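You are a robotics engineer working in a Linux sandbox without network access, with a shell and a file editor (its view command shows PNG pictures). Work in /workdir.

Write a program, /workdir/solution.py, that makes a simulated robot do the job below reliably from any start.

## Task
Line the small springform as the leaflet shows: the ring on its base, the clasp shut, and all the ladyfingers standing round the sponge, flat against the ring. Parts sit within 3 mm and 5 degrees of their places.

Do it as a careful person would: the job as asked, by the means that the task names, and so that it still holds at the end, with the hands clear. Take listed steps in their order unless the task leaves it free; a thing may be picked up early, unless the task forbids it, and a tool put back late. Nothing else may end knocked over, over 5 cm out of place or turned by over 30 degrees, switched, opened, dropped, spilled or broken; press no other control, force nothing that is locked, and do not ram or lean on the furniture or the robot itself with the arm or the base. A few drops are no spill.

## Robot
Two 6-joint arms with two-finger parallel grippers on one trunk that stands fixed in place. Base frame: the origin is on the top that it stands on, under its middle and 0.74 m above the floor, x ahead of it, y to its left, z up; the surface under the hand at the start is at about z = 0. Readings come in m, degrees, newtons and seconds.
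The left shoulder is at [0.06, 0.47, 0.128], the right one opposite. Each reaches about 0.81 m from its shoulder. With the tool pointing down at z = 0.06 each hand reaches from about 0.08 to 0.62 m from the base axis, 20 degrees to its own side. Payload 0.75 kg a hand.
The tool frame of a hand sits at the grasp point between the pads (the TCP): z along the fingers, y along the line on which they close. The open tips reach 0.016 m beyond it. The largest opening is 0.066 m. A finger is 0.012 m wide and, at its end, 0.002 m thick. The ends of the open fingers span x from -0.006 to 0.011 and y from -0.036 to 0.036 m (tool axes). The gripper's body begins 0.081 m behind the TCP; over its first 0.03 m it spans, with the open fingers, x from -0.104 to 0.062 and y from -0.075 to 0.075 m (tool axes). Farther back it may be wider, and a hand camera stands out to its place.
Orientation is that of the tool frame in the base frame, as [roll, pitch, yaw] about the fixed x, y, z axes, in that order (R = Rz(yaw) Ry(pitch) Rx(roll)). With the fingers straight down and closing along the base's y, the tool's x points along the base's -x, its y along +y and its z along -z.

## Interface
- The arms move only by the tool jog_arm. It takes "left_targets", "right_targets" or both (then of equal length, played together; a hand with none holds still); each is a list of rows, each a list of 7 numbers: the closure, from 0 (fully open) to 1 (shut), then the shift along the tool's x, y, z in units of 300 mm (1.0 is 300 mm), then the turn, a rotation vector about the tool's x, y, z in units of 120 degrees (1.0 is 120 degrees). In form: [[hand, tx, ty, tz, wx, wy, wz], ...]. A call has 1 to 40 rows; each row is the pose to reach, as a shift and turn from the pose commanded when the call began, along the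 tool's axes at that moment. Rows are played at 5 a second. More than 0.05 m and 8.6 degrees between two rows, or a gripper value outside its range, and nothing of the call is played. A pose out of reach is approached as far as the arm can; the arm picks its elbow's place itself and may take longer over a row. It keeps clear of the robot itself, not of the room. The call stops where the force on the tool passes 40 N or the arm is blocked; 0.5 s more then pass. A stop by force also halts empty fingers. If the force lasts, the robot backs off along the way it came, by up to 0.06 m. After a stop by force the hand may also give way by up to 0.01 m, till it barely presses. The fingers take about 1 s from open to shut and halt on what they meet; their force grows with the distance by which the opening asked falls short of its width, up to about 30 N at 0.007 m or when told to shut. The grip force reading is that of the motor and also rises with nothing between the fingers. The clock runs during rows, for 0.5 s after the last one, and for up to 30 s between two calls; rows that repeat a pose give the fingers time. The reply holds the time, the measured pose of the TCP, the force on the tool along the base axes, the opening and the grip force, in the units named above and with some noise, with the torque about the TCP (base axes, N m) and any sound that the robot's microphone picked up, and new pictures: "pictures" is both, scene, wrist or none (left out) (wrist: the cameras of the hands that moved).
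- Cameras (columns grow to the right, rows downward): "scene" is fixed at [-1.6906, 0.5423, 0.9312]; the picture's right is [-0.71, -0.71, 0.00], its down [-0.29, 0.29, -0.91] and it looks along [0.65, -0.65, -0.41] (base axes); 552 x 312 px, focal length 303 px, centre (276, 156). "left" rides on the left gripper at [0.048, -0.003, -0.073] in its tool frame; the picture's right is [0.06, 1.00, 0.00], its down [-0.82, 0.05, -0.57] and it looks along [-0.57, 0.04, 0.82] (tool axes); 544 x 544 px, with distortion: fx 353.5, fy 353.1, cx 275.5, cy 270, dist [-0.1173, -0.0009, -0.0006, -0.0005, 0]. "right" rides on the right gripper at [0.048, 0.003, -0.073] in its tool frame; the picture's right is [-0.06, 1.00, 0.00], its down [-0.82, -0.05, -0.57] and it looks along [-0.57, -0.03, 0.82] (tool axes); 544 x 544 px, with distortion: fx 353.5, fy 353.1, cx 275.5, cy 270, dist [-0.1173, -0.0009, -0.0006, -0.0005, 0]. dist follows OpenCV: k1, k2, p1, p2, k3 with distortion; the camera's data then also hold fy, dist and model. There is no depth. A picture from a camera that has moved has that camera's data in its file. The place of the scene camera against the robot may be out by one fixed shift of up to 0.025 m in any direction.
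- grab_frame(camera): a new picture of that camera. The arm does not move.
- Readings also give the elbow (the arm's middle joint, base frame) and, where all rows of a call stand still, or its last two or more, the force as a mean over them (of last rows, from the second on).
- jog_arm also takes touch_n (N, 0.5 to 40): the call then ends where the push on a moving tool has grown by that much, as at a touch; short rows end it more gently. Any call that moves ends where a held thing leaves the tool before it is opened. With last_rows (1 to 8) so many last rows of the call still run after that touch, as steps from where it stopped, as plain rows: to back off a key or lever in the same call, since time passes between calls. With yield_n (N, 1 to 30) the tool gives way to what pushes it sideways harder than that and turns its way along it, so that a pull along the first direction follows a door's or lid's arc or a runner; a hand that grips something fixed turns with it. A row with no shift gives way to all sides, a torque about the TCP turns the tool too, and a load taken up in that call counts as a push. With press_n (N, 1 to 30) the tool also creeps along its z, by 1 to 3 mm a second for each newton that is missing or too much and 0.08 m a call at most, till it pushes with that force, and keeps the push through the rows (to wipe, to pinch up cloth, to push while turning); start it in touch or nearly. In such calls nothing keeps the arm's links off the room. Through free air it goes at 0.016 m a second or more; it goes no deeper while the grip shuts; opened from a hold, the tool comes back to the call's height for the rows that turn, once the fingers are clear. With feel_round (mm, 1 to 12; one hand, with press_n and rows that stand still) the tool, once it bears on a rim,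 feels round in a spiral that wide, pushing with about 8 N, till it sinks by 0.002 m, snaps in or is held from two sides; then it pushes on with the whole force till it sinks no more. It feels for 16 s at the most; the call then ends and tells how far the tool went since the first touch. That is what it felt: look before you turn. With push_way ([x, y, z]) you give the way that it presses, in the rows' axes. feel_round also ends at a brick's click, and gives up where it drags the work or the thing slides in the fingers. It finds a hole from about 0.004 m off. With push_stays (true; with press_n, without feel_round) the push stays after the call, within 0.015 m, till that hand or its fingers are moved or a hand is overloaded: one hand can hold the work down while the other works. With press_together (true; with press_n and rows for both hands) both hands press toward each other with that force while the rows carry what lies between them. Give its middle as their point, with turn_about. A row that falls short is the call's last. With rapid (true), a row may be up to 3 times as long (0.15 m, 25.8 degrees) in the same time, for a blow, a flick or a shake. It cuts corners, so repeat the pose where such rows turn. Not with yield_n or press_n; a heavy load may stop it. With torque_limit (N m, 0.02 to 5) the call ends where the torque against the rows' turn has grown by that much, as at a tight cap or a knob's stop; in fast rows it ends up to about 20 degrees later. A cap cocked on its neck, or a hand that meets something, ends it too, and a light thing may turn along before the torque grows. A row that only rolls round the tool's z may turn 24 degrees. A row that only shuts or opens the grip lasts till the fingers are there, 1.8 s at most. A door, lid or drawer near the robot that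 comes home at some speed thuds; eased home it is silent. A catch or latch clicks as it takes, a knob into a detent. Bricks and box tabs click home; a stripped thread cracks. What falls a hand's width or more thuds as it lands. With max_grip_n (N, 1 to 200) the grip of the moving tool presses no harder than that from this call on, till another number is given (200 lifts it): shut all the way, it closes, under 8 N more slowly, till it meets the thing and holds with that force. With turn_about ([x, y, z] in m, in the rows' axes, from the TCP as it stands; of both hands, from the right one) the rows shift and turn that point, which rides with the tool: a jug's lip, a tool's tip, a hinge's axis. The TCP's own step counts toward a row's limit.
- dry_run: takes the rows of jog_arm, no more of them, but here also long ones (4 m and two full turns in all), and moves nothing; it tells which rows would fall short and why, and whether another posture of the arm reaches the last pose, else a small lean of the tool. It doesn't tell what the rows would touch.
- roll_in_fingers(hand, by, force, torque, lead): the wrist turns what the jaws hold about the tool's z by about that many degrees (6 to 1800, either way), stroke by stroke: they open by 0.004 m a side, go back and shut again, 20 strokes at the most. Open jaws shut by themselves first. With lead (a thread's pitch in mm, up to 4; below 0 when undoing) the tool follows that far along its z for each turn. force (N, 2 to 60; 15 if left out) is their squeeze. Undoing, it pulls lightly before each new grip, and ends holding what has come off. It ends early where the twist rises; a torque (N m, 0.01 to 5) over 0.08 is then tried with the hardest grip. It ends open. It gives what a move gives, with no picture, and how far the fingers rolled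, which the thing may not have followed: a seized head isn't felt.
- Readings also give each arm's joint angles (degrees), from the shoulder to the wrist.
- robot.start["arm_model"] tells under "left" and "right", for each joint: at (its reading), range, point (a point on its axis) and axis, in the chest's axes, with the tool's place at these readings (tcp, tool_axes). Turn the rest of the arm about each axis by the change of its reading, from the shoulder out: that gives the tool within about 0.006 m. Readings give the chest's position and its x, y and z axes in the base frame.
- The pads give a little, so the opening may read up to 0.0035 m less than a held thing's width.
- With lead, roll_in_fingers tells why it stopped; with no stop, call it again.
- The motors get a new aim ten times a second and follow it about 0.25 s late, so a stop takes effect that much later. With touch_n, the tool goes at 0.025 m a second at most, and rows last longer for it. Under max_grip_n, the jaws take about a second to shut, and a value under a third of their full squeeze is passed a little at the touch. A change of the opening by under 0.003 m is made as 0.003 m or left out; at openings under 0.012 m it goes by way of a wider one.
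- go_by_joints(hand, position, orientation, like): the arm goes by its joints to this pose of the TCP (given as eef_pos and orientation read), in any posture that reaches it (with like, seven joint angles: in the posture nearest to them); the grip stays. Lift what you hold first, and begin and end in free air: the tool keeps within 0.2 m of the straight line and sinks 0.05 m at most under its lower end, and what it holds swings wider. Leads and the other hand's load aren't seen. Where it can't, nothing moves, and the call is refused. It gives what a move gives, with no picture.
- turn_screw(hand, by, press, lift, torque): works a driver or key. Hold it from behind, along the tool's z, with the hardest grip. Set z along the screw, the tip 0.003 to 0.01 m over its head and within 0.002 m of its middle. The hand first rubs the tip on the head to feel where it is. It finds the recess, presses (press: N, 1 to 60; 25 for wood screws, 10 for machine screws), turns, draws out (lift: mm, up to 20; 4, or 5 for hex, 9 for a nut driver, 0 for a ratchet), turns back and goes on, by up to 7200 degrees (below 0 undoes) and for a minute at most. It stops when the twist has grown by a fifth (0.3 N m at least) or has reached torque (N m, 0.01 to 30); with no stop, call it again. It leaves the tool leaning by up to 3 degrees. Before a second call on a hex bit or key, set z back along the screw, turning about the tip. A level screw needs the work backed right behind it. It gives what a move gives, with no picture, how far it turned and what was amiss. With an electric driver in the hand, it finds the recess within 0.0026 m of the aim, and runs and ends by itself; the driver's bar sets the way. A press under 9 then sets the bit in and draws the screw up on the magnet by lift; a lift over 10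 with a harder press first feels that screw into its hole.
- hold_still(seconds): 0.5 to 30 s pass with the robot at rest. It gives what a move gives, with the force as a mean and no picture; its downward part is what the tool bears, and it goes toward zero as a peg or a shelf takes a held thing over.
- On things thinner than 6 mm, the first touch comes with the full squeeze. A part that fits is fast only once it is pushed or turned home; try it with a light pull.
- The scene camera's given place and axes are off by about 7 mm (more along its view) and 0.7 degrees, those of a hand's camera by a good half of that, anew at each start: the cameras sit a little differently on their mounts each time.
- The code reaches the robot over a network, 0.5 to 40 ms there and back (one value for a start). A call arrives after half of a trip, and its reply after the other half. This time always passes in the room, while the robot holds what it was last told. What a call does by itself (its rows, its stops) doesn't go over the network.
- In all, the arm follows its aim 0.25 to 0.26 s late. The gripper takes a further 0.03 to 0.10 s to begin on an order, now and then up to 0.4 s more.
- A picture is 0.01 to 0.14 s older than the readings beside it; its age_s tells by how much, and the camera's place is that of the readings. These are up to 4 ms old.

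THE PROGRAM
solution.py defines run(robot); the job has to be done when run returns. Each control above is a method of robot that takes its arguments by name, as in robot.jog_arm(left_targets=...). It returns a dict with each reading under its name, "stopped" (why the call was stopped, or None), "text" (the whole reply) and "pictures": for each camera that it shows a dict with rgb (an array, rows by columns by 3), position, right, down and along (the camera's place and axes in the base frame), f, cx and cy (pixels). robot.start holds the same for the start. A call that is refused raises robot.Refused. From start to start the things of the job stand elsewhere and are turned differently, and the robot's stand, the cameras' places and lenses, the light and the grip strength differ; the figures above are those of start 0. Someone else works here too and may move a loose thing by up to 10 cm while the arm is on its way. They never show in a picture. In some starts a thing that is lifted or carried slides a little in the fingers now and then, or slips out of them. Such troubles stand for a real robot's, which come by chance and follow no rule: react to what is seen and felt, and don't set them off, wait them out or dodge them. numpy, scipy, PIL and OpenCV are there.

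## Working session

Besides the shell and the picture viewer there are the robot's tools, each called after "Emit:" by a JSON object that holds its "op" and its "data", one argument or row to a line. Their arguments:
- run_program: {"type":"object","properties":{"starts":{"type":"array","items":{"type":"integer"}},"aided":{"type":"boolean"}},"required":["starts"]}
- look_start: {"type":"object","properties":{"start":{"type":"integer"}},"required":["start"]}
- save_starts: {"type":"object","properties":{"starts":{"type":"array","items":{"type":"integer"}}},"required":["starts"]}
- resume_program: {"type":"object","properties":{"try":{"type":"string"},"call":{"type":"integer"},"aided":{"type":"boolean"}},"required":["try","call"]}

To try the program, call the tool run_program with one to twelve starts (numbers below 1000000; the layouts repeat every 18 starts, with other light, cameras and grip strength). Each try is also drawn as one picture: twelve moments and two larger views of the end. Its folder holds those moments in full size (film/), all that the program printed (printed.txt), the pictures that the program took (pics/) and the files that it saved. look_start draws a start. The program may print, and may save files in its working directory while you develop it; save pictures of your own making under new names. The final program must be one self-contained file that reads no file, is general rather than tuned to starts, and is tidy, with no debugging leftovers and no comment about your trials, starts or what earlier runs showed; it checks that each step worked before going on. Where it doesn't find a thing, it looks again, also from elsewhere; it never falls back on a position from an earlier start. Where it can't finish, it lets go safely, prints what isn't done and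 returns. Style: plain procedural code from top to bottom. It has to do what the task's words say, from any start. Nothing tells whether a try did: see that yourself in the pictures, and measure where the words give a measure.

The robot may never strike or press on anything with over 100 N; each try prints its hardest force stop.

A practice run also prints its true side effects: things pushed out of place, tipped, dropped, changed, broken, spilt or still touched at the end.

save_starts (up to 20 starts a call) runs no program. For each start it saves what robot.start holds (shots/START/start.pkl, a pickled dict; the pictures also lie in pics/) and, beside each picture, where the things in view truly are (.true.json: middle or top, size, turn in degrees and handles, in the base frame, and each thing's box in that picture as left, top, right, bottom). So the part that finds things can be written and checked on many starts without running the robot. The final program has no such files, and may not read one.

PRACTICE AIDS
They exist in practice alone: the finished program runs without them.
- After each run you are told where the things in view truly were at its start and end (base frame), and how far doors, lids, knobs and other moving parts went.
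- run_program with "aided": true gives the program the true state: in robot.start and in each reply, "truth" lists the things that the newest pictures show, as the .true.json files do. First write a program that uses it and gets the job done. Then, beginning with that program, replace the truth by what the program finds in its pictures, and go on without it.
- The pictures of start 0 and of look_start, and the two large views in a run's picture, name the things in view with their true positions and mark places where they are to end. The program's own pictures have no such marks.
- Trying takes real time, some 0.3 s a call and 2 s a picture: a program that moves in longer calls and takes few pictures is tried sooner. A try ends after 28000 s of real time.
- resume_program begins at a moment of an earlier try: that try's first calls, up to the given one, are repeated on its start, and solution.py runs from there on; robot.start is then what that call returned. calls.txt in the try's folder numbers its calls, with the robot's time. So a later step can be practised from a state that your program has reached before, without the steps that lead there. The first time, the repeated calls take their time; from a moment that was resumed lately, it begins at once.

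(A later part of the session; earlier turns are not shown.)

View /workdir/pics/all.png

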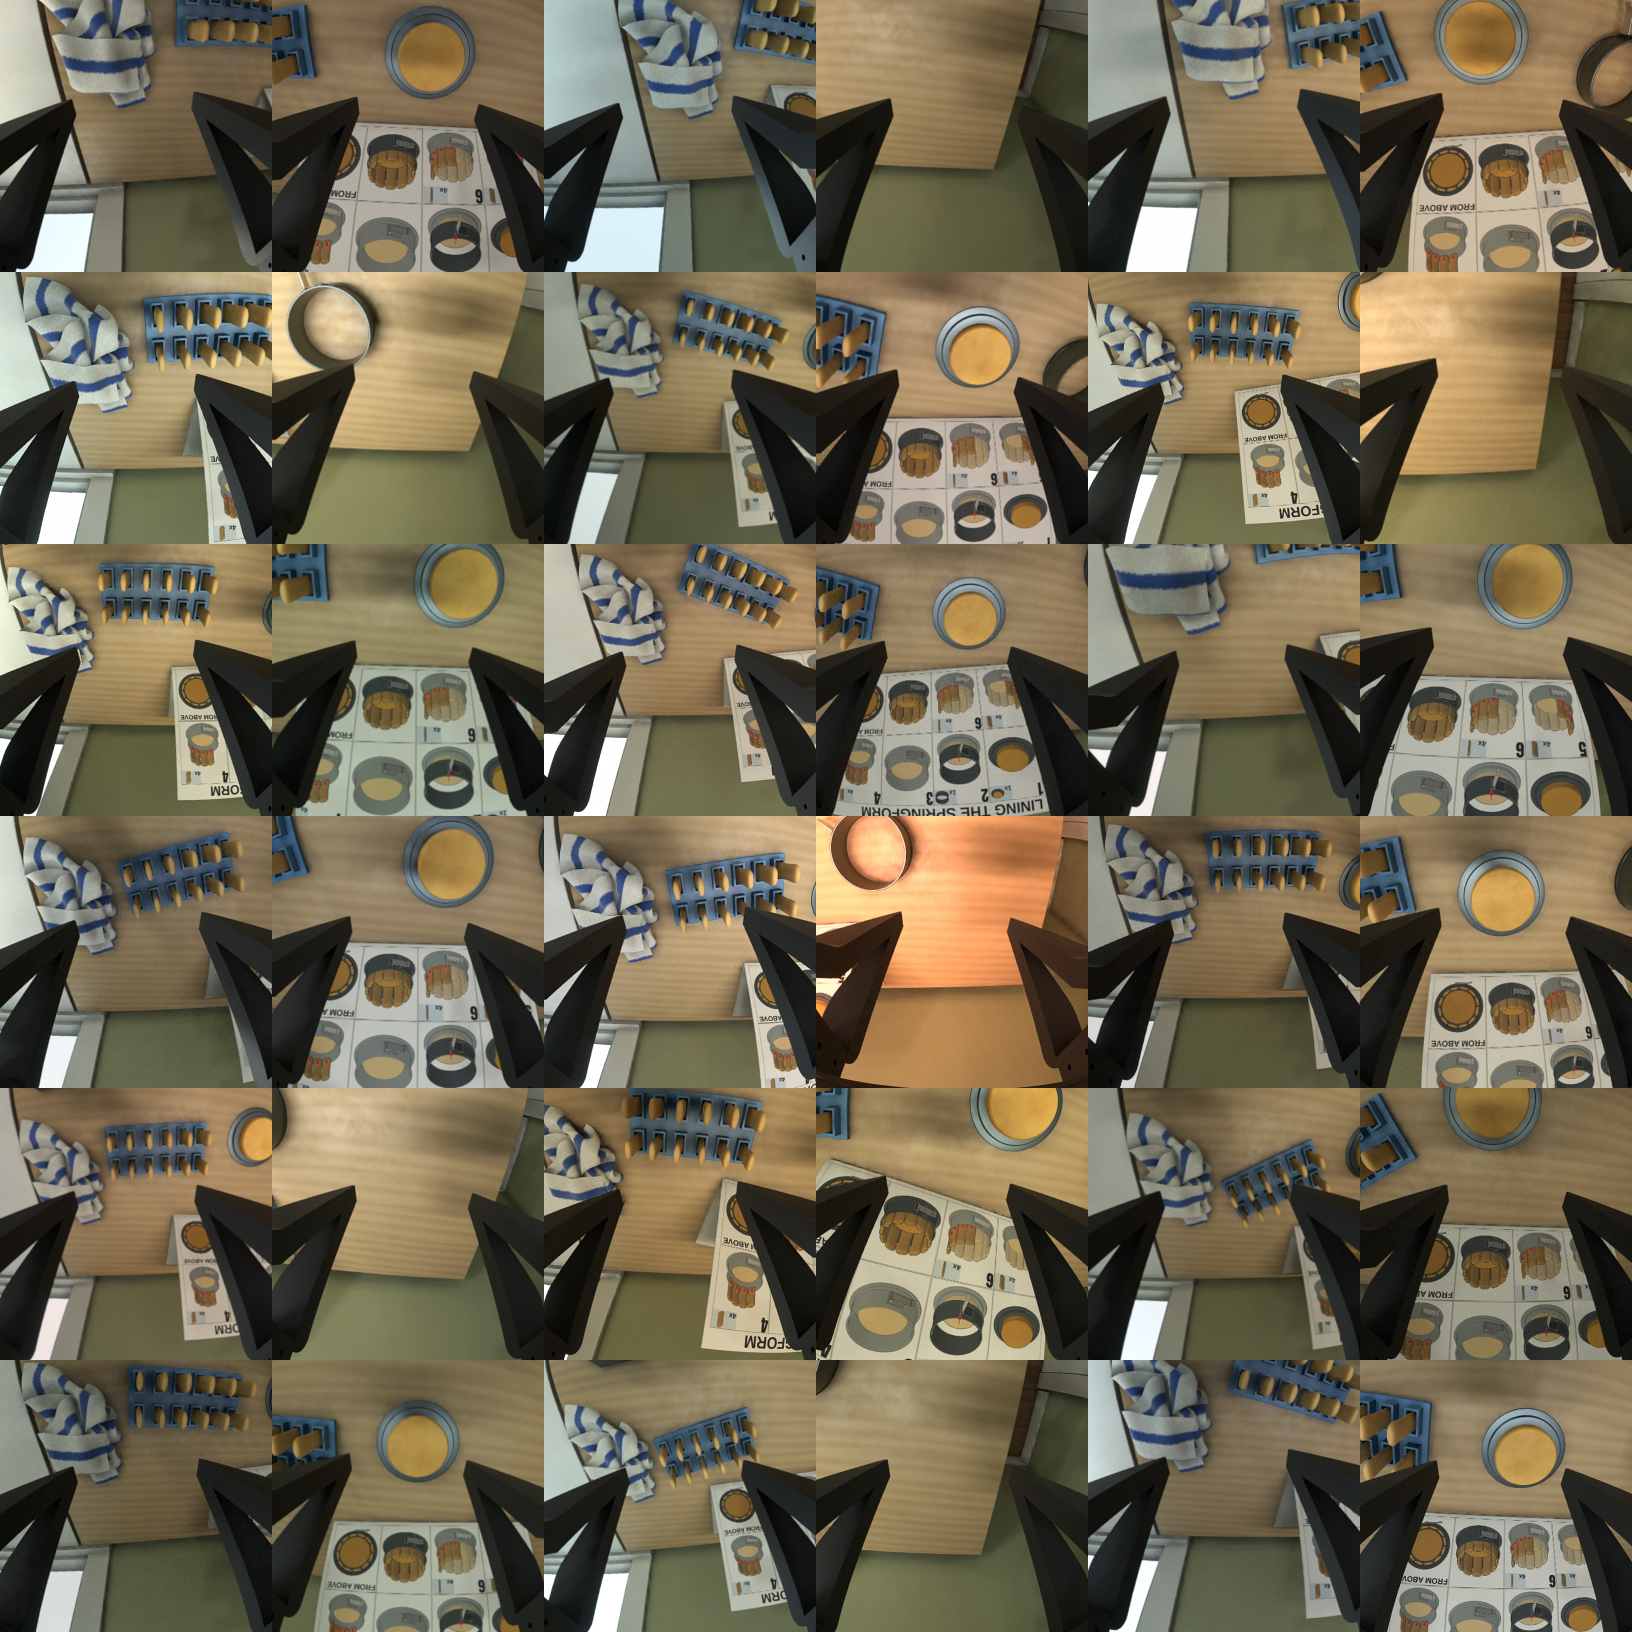

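View /workdir/pics/allsc.png

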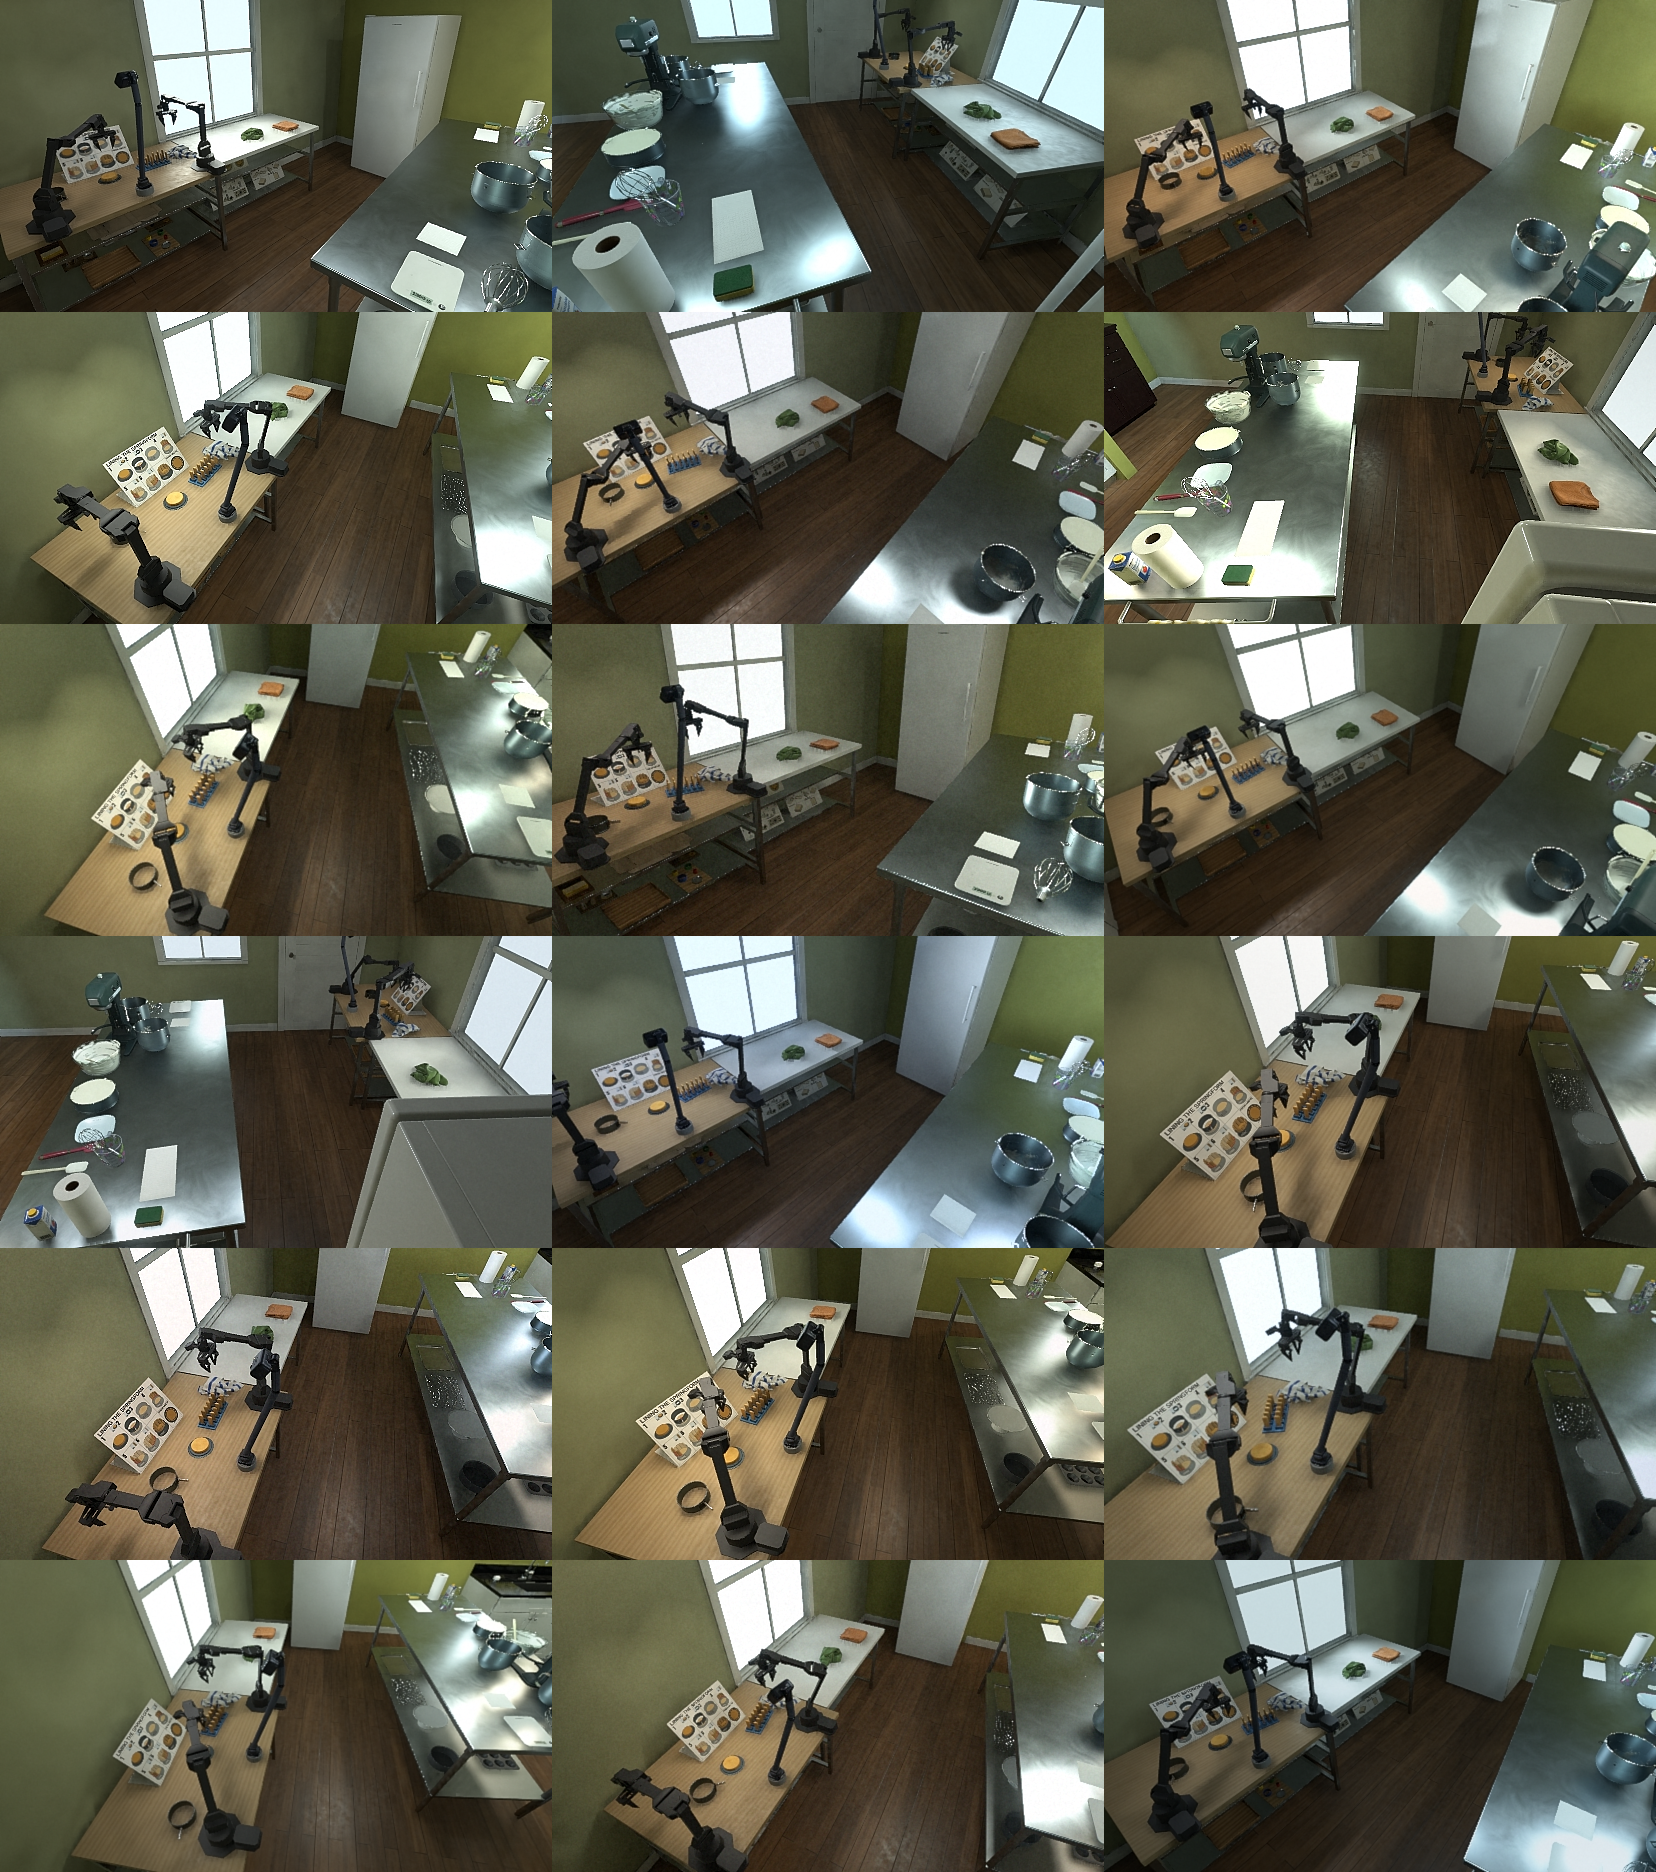

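```bash
mkdir -p /workdir/dev; cd /workdir; cat > dev/lib0.py <<'E'
import numpy as np, pickle, cv2
from scipy.spatial.transform import Rotation as Rot
CMD={}; LAST={}; GRIP={'left':0.0,'right':0.0}; LOG=[]
def pose_of(r,h):
    return np.array(r[h+'_eef_pos'],float), Rot.from_euler('xyz',r[h+'_orientation'],degrees=True).as_matrix()
def down(yaw=0,pitch=0,roll=0):
    return Rot.from_euler('z',yaw,degrees=True).as_matrix()@np.diag([-1.,1,-1])@Rot.from_euler('y',pitch,degrees=True).as_matrix()@Rot.from_euler('x',roll,degrees=True).as_matrix()
def init(robot):
    for h in ('left','right'): CMD[h]=pose_of(robot.start,h)
    LAST.update(robot.start)
def note(tag,r):
    LAST.update(r); d=dict(r); d['tag']=tag; d['cmd']=dict(CMD); LOG.append(d)
def move(robot,h,p,R,g=None,step=0.03,deg=7,hold=0,tag='',**kw):
    p0,R0=CMD[h]; p=np.array(p,float)
    if g is not None: GRIP[h]=g
    d=R0.T@(p-p0); w=Rot.from_matrix(R0.T@R).as_rotvec(degrees=True)
    n=max(1,int(np.ceil(max(np.linalg.norm(d)/step,np.linalg.norm(w)/deg))))
    rows=[[GRIP[h],*(d*k/n/0.3),*(w*k/n/120)] for k in list(range(1,n+1))+[n]*hold]
    r=robot.jog_arm(**{h+'_targets':[[float(x) for x in q] for q in rows]},**kw)
    CMD[h]=(p,R); note(tag,r)
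    pm,Rm=pose_of(r,h)
    print(len(LOG)-1,tag,h,'t',r['time'],'err mm',((pm-p)*1000).round(1),'deg',Rot.from_matrix(Rm@R.T).as_rotvec(degrees=True).round(1),'F',r[h+'_ft_force'],'w',r[h+'_width'],r[h+'_finger_force'],r['stopped'])
    return r
def look_at(robot,h,target,dist,yaw,pitch,v=-0.45,g=None,tag=''):
    R=down(yaw,pitch)
    ray=np.array([-0.57,0,0.82])+v*np.array([-0.82,0,-0.57]); ray/=np.linalg.norm(ray)
    p=np.array(target)-R@(np.array([0.048,0,-0.073])+dist*ray)
    return move(robot,h,p,R,g,hold=2,pictures='wrist',tag=tag)
def dump():
    pickle.dump(LOG,open('log.pkl','wb'))
def thing(name,r=None):
    return [t for t in (r or LAST)['truth'] if t['name']==name]
E
cat > dev/e1.py <<'E'
def run(robot):
    init(robot)
    print(robot.start['truth'])
    print([a for a in dir(robot) if not a.startswith('_')])
    try:
        base=np.array([0.344,0.09,0.015]); ring=np.array([0.309,0.411,0.026]); rack=np.array([0.328,-0.205,0.05])
        r=look_at(robot,'left',[0.55,0.089,0.133],0.36,0,-25,v=-0.35,tag='leaf')
        print(r['text']); print(r['truth'])
        look_at(robot,'left',[0.55,0.19,0.133],0.25,0,-25,v=-0.3,tag='leaf')
        look_at(robot,'left',[0.55,-0.01,0.133],0.25,0,-25,v=-0.3,tag='leaf')
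        look_at(robot,'left',base,0.22,0,10,tag='base')
        look_at(robot,'left',base,0.17,0,-20,v=-0.3,tag='base')
        move(robot,'left',[0.3,0.25,0.2],down(0,0))
        r=look_at(robot,'left',ring,0.3,0,10,tag='ring'); print(r['truth'])
        look_at(robot,'left',ring,0.22,0,-20,v=-0.3,tag='ring')
        look_at(robot,'left',ring,0.22,60,-20,v=-0.3,tag='ring')
        look_at(robot,'left',ring,0.22,-30,-20,v=-0.3,tag='ring')
        look_at(robot,'right',rack,0.25,0,10,tag='rack')
        look_at(robot,'right',rack,0.2,0,-20,v=-0.3,tag='rack')
        look_at(robot,'right',rack,0.22,70,-20,v=-0.3,tag='rack')
        for g in (0.25,0.5,0.75,1.0):
            move(robot,'right',*CMD['right'],g=g,hold=4,pictures='wrist',tag='grip')
    finally:
        dump()
E
cat dev/lib0.py dev/e1.py > solution.py
```

```text
(no output)
```

Emit:
{"op": "run_program", "data": {
  "starts": [0],
  "aided": true
}}

```text
start 0: the program ran to its end; ended at 37 s after 17 calls; force stops 0; side effects: none; picture: runs/003_start0/film.png
truly, at the start (base frame, m): small pan base middle [0.344, 0.09, 0.015], turned -75.0 degrees; small pan ring middle [0.309, 0.411, 0.026], turned -70.0 degrees; ladyfinger middle [0.356, -0.295, 0.052], turned -180.0 degrees; ladyfinger middle [0.356, -0.259, 0.052], turned -180.0 degrees; ladyfinger middle [0.356, -0.223, 0.052], turned -180.0 degrees; ladyfinger middle [0.356, -0.187, 0.052], turned -180.0 degrees; ladyfinger middle [0.356, -0.151, 0.052], turned -180.0 degrees; ladyfinger middle [0.356, -0.115, 0.052], turned -180.0 degrees; ladyfinger middle [0.3, -0.295, 0.052], turned -180.0 degrees; ladyfinger middle [0.3, -0.259, 0.052], turned -180.0 degrees; ladyfinger middle [0.3, -0.223, 0.052], turned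 -180.0 degrees; ladyfinger middle [0.3, -0.187, 0.052], turned -180.0 degrees; ladyfinger middle [0.3, -0.151, 0.052], turned -180.0 degrees; ladyfinger middle [0.3, -0.115, 0.052], turned -180.0 degrees; striped tea towel middle [0.37, -0.43, 0.023], its own corners [[0.37, -0.462, 0.001], [0.48, -0.37, 0.009], [0.367, -0.375, 0.039], [0.214, -0.519, 0.001]], 21% lying open; springform leaflet middle [0.562, 0.089, 0.133], turned -90.0 degrees
truly, at the end (base frame, m): small pan base middle [0.344, 0.09, 0.015], turned -75.0 degrees; small pan ring middle [0.309, 0.411, 0.026], turned -70.0 degrees; ladyfinger middle [0.356, -0.295, 0.052], turned -180.0 degrees; ladyfinger middle [0.356, -0.259, 0.052], turned -180.0 degrees; ladyfinger middle [0.356, -0.223, 0.052], turned -180.0 degrees; ladyfinger middle [0.356, -0.187, 0.052], turned -180.0 degrees; ladyfinger middle [0.356, -0.151, 0.052], turned -180.0 degrees; ladyfinger middle [0.356, -0.115, 0.052], turned -180.0 degrees; ladyfinger middle [0.3, -0.295, 0.052], turned -180.0 degrees; ladyfinger middle [0.3, -0.259, 0.052], turned -180.0 degrees; ladyfinger middle [0.3, -0.223, 0.052], turned -180.0 degrees; ladyfinger middle [0.3, -0.187, 0.052], turned -180.0 degrees; ladyfinger middle [0.3, -0.151, 0.052], turned -180.0 degrees; ladyfinger middle [0.3, -0.115, 0.052], turned -180.0 degrees; small pan clasp middle [0.226, 0.366, 0.028], turned to 90.0 degrees (shut 0.0, open 90.0); biscuit rack middle [0.328, -0.205, 0.015], turned -90.0 degrees
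truly, parts that move: small pan clasp turns from 0 (shut) to 90 (open) degrees: 90 at the start, 90 to 90 on the way, 90 at the end
 'size': [0.028, 0.01, 0.08], 'yaw': -180.0, 'tilt': 0, 'foot_top_z': [0.012, 0.092]}, {'name': 'ladyfinger', 'centre': [0.3, -0.295, 0.052], 'size': [0.028, 0.01, 0.08], 'yaw': -180.0, 'tilt': 0, 'foot_top_z': [0.012, 0.092]}, {'name': 'ladyfinger', 'centre': [0.3, -0.259, 0.052], 'size': [0.028, 0.01, 0.08], 'yaw': -180.0, 'tilt': 0, 'foot_top_z': [0.012, 0.092]}, {'name': 'ladyfinger', 'centre': [0.3, -0.223, 0.052], 'size': [0.028, 0.01, 0.08], 'yaw': -180.0, 'tilt': 0, 'foot_top_z': [0.012, 0.092]}, {'name': 'ladyfinger', 'centre': [0.3, -0.187, 0.052], 'size': [0.028, 0.01, 0.08], 'yaw': -180.0, 'tilt': 0, 'foot_top_z': [0.012, 0.092]}, {'name': 'ladyfinger', 'centre': [0.3, -0.151, 0.052], 'size': [0.028, 0.01, 0.08], 'yaw': -180.0, 'tilt': 0, 'foot_top_z': [0.012, 0.092]}, {'name': 'ladyfinger', 'centre': [0.3, -0.115, 0.052], 'size': [0.028, 0.01, 0.08], 'yaw': -180.0, 'tilt': 0, 'foot_top_z': [0.012, 0.092]}, {'name': 'small pan clasp', 'centre': [0.226, 0.366, 0.028], 'handles': [[0.209, 0.357, 0.028]], 'moves': 'turns', 'axis': [0.0, 0.0, 1.0], 'pivot': [0.249, 0.376, 0.028], 'now': 90.0, 'shut_open': [0.0, 90.0]}, {'name': 'striped tea towel', 'centre': [0.37, -0.43, 0.023], 'corners': [[0.239, -0.458, 0.001], [0.214, -0.519, 0.001], [0.489, -0.426, 0.015], [0.48, -0.37, 0.009]], 'top_z': 0.065, 'own_corners': [[0.37, -0.462, 0.001], [0.48, -0.37, 0.009], [0.367, -0.375, 0.039], [0.214, -0.519, 0.001]], 'lies_open': 0.21}]
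7 ring left t 16.1 err mm [-21.   52.6 -14.7] deg [-1.3  3.7  0.1] F [3.4, 1.5, 3.6] w 0.0661 0.0 None
8 ring left t 18.9 err mm [-25.   56.5 -18.1] deg [-0.7  3.8 -0. ] F [-3.4, 4.6, -2.7] w 0.0661 0.0 None
9 ring left t 22.4 err mm [-25.6  50.4 -19.3] deg [-1.6  3.9 -0.2] F [-3.1, -4.7, -3.2] w 0.0661 0.1 None
10 rack right t 24.8 err mm [ 0.4 -4.   0. ] deg [-0.7 -0.3  0. ] F [-6.9, -6.5, -3.7] w 0.0661 0.0 None
11 rack right t 26.7 err mm [ 2.7 -1.  -1.3] deg [-0.8 -0.  -0. ] F [4.0, 5.6, 1.5] w 0.0661 0.1 None
12 rack right t 29.7 err mm [-2.2 -1.3 -1.7] deg [-0.5 -0.2 -0.2] F [-5.5, -1.3, -3.1] w 0.0661 0.1 None
13 grip right t 31.6 err mm [-1.7 -0.8 -1.6] deg [-0.6  0.   0.3] F [-5.0, -1.3, -3.2] w 0.05 0.1 None
14 grip right t 33.4 err mm [-1.1 -0.9 -1.3] deg [-0.3 -0.1  0.3] F [-3.0, 0.6, 0.2] w 0.0329 0.1 None
15 grip right t 35.1 err mm [-1.2 -0.9 -1.2] deg [-0.4  0.   0.3] F [-2.9, -3.0, -2.5] w 0.0169 0.1 None
16 grip right t 36.9 err mm [-0.7 -1.2 -1.1] deg [-0.5 -0.1  0.3] F [-2.1, -0.7, -1.1] w 0.0 23.7 None
```

```bash
cd /workdir/runs/003_start0; ls . pics film; cut -c1-260 printed.txt | head -50; cut -c1-200 calls.txt; python3 -c "
import pickle
L=pickle.load(open('log.pkl','rb'))
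for i in (2,3): print(L[i]['text'], L[i].keys())
import cv2,numpy as np
cv2.imwrite('/workdir/pics/a.png',np.hstack([L[i]['pictures']['left']['rgb'][::-1,::-1,::-1] for i in (0,1,2)]))
"
```

```text
.:
calls.txt
film
film.png
log.pkl
pics
printed.txt
solution.py

film:
00_0s.png
01_6s.png
02_6s.png
03_12s.png
04_19s.png
05_19s.png
06_25s.png
07_25s.png
08_32s.png
09_37s.png
10_37s.png
11_37s.png

pics:
000_left.json
000_left.png
000_right.json
000_right.png
000_scene.json
000_scene.png
001_left.json
001_left.png
002_left.json
002_left.png
003_left.json
003_left.png
005_left.json
005_left.png
006_left.json
006_left.png
009_left.json
009_left.png
010_left.json
010_left.png
011_left.json
011_left.png
013_left.json
013_left.png
014_right.json
014_right.png
016_right.json
016_right.png
017_right.json
017_right.png
018_right.json
018_right.png
020_right.json
020_right.png
021_right.json
021_right.png
022_right.json
022_right.png
[{'name': 'small pan base', 'centre': [0.344, 0.09, 0.015], 'size': [0.14, 0.14, 0.03], 'yaw': -75.0, 'tilt': 0, 'foot_top_z': [0.0, 0.03]}, {'name': 'small pan ring', 'centre': [0.309, 0.411, 0.026], 'size': [0.129, 0.13, 0.052], 'yaw': -70.0, 'tilt': 0, 'foo
['Refused', 'start']
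0 leaf left t 1.8 err mm [ -5.3   1.2 -22.5] deg [0.1 4.  0.6] F [-2.9, 5.7, -3.4] w 0.0661 0.0 None
time: 1.8
left_eef_pos: [0.3852, 0.0902, 0.3383]
left_orientation: [179.9, 21.0, -179.4]
left_ft_force: [-2.9, 5.7, -3.4]
left_wrist_torque: [-0.12, 0.0, 0.03]
left_width: 0.0661
left_finger_force: 0.0
left_joint angles: [56.3, 36.2, 0.0, 14.6, -19.6, 116.1, 46.2]
left_elbow: [0.1849, 0.283, 0.3351]
left hand out of reach, approached as far as the arm can: row 6 (row 6: the arm is stretched; short by 0.024 m and 4.0 degrees)
right_eef_pos: [0.3894, -0.3925, 0.2589]
right_orientation: [-179.7, -1.0, -179.9]
right_ft_force: [1.0, 1.0, 1.1]
right_wrist_torque: [-0.06, 0.02, -0.07]
right_width: 0.0661
right_finger_force: 0.1
right_joint angles: [13.2, -3.1, 0.0, 87.7, -0.1, 96.5, 13.1]
right_elbow: [0.102, -0.46, 0.4309]
left joints allow a turn about the tool's z of: [220.0, -130.0]
chest position: [0.0, 0.0, 0.128]
chest axes: [[1.0, 0.0, 0.0], [0.0, 1.0, 0.0], [0.0, 0.0, 1.0]]
[{'name': 'small pan base', 'centre': [0.344, 0.09, 0.015], 'size': [0.14, 0.14, 0.03], 'yaw': -75.0, 'tilt': 0, 'foot_top_z': [0.0, 0.03]}, {'name': 'small pan ring', 'centre': [0.309, 0.411, 0.026], 'size': [0.129, 0.13, 0.052], 'yaw': -70.0, 'tilt': 0, 'foo
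1 leaf left t 4.0 err mm [-14.5  -3.2 -31.9] deg [0.1 4.5 0.2] F [9.4, -8.0, 3.4] w 0.0661 0.0 None
2 leaf left t 6.0 err mm [-13.8  55.3 -25. ] deg [-0.2  3.9  0.3] F [-3.9, 5.1, -0.3] w 0.0661 0.0 None
3 base left t 8.2 err mm [-20.2  52.  -27.6] deg [0.5 4.2 0.2] F [9.3, -8.4, 0.5] w 0.0661 0.2 None
4 base left t 10.1 err mm [-22.7  53.5 -19.3] deg [0.2 3.8 0.3] F [5.5, -8.1, -1.5] w 0.0661 0.0 None
5  left t 12.1 err mm [-19.9  54.  -22.5] deg [0.1 4.3 0.2] F [0.1, 0.0, -4.9] w 0.0661 0.0 None
6 ring left t 14.2 err mm [-16.9  53.7 -23.5] deg [-1.1  4.2  0.1] F [-6.4, -0.1, -5.1] w 0.0661 0.2 None
[{'name': 'small pan base', 'centre': [0.344, 0.09, 0.015], 'size': [0.14, 0.14, 0.03], 'yaw': -75.0, 'tilt': 0, 'foot_top_z': [0.0, 0.03]}, {'name': 'small pan ring', 'centre': [0.309, 0.411, 0.026], 'size': [0.129, 0.13, 0.052], 'yaw': -70.0, 'tilt': 0, 'foo
7 ring left t 16.1 err mm [-21.   52.6 -14.7] deg [-1.3  3.7  0.1] F [3.4, 1.5, 3.6] w 0.0661 0.0 None
8 ring left t 18.9 err mm [-25.   56.5 -18.1] deg [-0.7  3.8 -0. ] F [-3.4, 4.6, -2.7] w 0.0661 0.0 None
9 ring left t 22.4 err mm [-25.6  50.4 -19.3] deg [-1.6  3.9 -0.2] F [-3.1, -4.7, -3.2] w 0.0661 0.1 None
10 rack right t 24.8 err mm [ 0.4 -4.   0. ] deg [-0.7 -0.3  0. ] F [-6.9, -6.5, -3.7] w 0.0661 0.0 None
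11 rack right t 26.7 err mm [ 2.7 -1.  -1.3] deg [-0.8 -0.  -0. ] F [4.0, 5.6, 1.5] w 0.0661 0.1 None
12 rack right t 29.7 err mm [-2.2 -1.3 -1.7] deg [-0.5 -0.2 -0.2] F [-5.5, -1.3, -3.1] w 0.0661 0.1 None
13 grip right t 31.6 err mm [-1.7 -0.8 -1.6] deg [-0.6  0.   0.3] F [-5.0, -1.3, -3.2] w 0.05 0.1 None
14 grip right t 33.4 err mm [-1.1 -0.9 -1.3] deg [-0.3 -0.1  0.3] F [-3.0, 0.6, 0.2] w 0.0329 0.1 None
15 grip right t 35.1 err mm [-1.2 -0.9 -1.2] deg [-0.4  0.   0.3] F [-2.9, -3.0, -2.5] w 0.0169 0.1 None
16 grip right t 36.9 err mm [-0.7 -1.2 -1.1] deg [-0.5 -0.1  0.3] F [-2.1, -0.7, -1.1] w 0.0 23.7 None
1 1.8 s jog_arm
2 4.0 s jog_arm
3 6.0 s jog_arm
4 8.2 s jog_arm
5 10.1 s jog_arm
6 12.1 s jog_arm
7 14.2 s jog_arm
8 16.1 s jog_arm
9 18.9 s jog_arm
10 22.4 s jog_arm
11 24.8 s jog_arm
12 26.7 s jog_arm
13 29.7 s jog_arm
14 31.6 s jog_arm
15 33.4 s jog_arm
16 35.1 s jog_arm
17 36.9 s jog_arm
time: 6.0
left_eef_pos: [0.4397, 0.0453, 0.2447]
left_orientation: [-179.8, 21.1, -179.6]
left_ft_force: [-3.9, 5.1, -0.3]
left_wrist_torque: [-0.15, -0.02, 0.02]
left_width: 0.0661
left_finger_force: 0.0
left_joint angles: [54.1, 47.4, 0.0, 13.9, -17.5, 105.2, 47.8]
left_elbow: [0.2131, 0.2591, 0.2868]
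left hand out of reach, approached as far as the arm can: row 6 (row 6: the arm is stretched; short by 0.027 m and 0.0 degrees)
right_eef_pos: [0.3893, -0.3926, 0.2588]
right_orientation: [-179.7, -1.0, -179.9]
right_ft_force: [1.1, 1.7, 0.6]
right_wrist_torque: [-0.07, 0.06, -0.02]
right_width: 0.0661
right_finger_force: 0.2
right_joint angles: [13.2, -3.1, 0.0, 87.7, 0.0, 96.5, 13.1]
right_elbow: [0.102, -0.46, 0.4309]
left joints allow a turn about the tool's z of: [220.0, -120.0]
chest position: [0.0, 0.0, 0.128]
chest axes: [[1.0, 0.0, 0.0], [0.0, 1.0, 0.0], [0.0, 0.0, 1.0]] dict_keys(['stopped', 'text', 'time', 'left_eef_pos', 'left_orientation', 'left_ft_force', 'left_wrist_torque', 'left_width', 'left_finger_force', 'left_joint angles', 'left_elbow', 'left hand out of reach, approached as far as the arm can', 'right_eef_pos', 'right_orientation', 'right_ft_force', 'right_wrist_torque', 'right_width', 'right_finger_force', 'right_joint angles', 'right_elbow', "left joints allow a turn about the tool's z of", 'chest position', 'chest axes', 'truth', 'pictures', 'tag', 'cmd'])
time: 8.2
left_eef_pos: [0.3562, 0.142, 0.1272]
left_orientation: [179.5, -14.2, -179.7]
left_ft_force: [9.3, -8.4, 0.5]
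left_mean force: [9.2, -9.51, 1.03]
left_wrist_torque: [0.14, 0.03, 0.07]
left_width: 0.0661
left_finger_force: 0.2
left_joint angles: [43.7, 25.2, 0.0, 74.9, 9.5, 90.5, 43.0]
left_elbow: [0.1921, 0.3439, 0.3739]
right_eef_pos: [0.3893, -0.3926, 0.2588]
right_orientation: [-179.7, -1.0, -179.9]
right_ft_force: [0.7, -0.2, 1.2]
right_mean force: [1.2, 0.48, 1.18]
right_wrist_torque: [-0.05, 0.04, -0.04]
right_width: 0.0661
right_finger_force: 0.0
right_joint angles: [13.2, -3.1, 0.0, 87.8, 0.0, 96.5, 13.1]
right_elbow: [0.102, -0.46, 0.4309]
left joints allow a turn about the tool's z of: [210.0, -130.0]
chest position: [0.0, 0.0, 0.128]
chest axes: [[1.0, 0.0, 0.0], [0.0, 1.0, 0.0], [0.0, 0.0, 1.0]] dict_keys(['stopped', 'text', 'time', 'left_eef_pos', 'left_orientation', 'left_ft_force', 'left_mean force', 'left_wrist_torque', 'left_width', 'left_finger_force', 'left_joint angles', 'left_elbow', 'right_eef_pos', 'right_orientation', 'right_ft_force', 'right_mean force', 'right_wrist_torque', 'right_width', 'right_finger_force', 'right_joint angles', 'right_elbow', "left joints allow a turn about the tool's z of", 'chest position', 'chest axes', 'truth', 'pictures', 'tag', 'cmd'])
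```

View /workdir/pics/a.png

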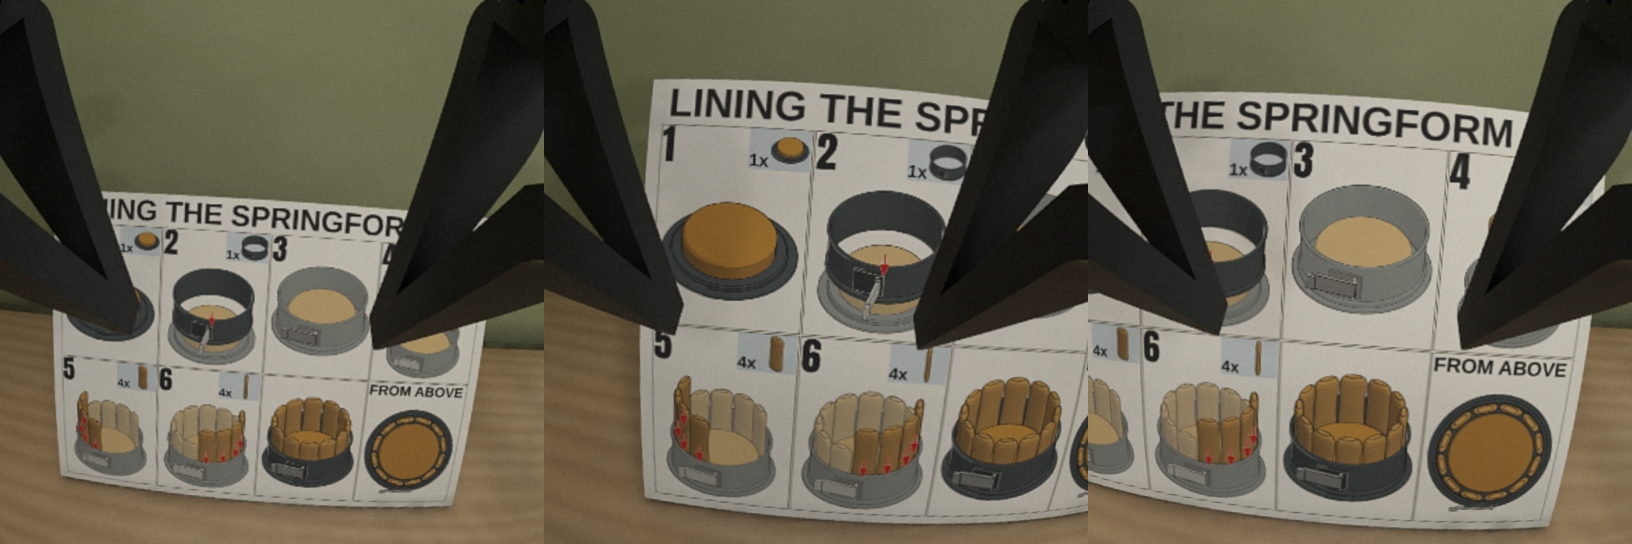

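```bash
cd /workdir/runs/003_start0; python3 -c "
import pickle
L=pickle.load(open('log.pkl','rb'))
import cv2,numpy as np
def im(i):
    p=L[i]['pictures']; return list(p.values())[0]['rgb'][:,:,::-1]
cv2.imwrite('/workdir/pics/a.png',np.vstack([np.hstack([im(i)[:400] for i in r]) for r in [(3,4,6),(7,8,9),(10,11,12)]]))
"
```

```text
(no output)
```

View /workdir/pics/a.png

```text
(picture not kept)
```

```bash
cd /workdir; ls . dev runs; python3 -c "
import cv2; print(cv2.imread('runs/003_start0/film.png').shape, cv2.imread('runs/003_start0/film/11_37s.png').shape)"; pip list 2>/dev/null | head -60; free -g; which gcc g++ cc
```

```text
.:
dev
pics
runs
shots
solution.py
start0
tab.py

dev:
e1.py
lib0.py

runs:
002_start1
003_start0
(1000, 1280, 3) (400, 640, 3)
               total        used        free      shared  buff/cache   available
Mem:               3           0           3           0           0           3
Swap:              0           0           0which: no gcc in (/usr/local/sbin:/usr/local/bin:/usr/sbin:/usr/bin:/sbin:/bin)
which: no g++ in (/usr/local/sbin:/usr/local/bin:/usr/sbin:/usr/bin:/sbin:/bin)
which: no cc in (/usr/local/sbin:/usr/local/bin:/usr/sbin:/usr/bin:/sbin:/bin)
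```

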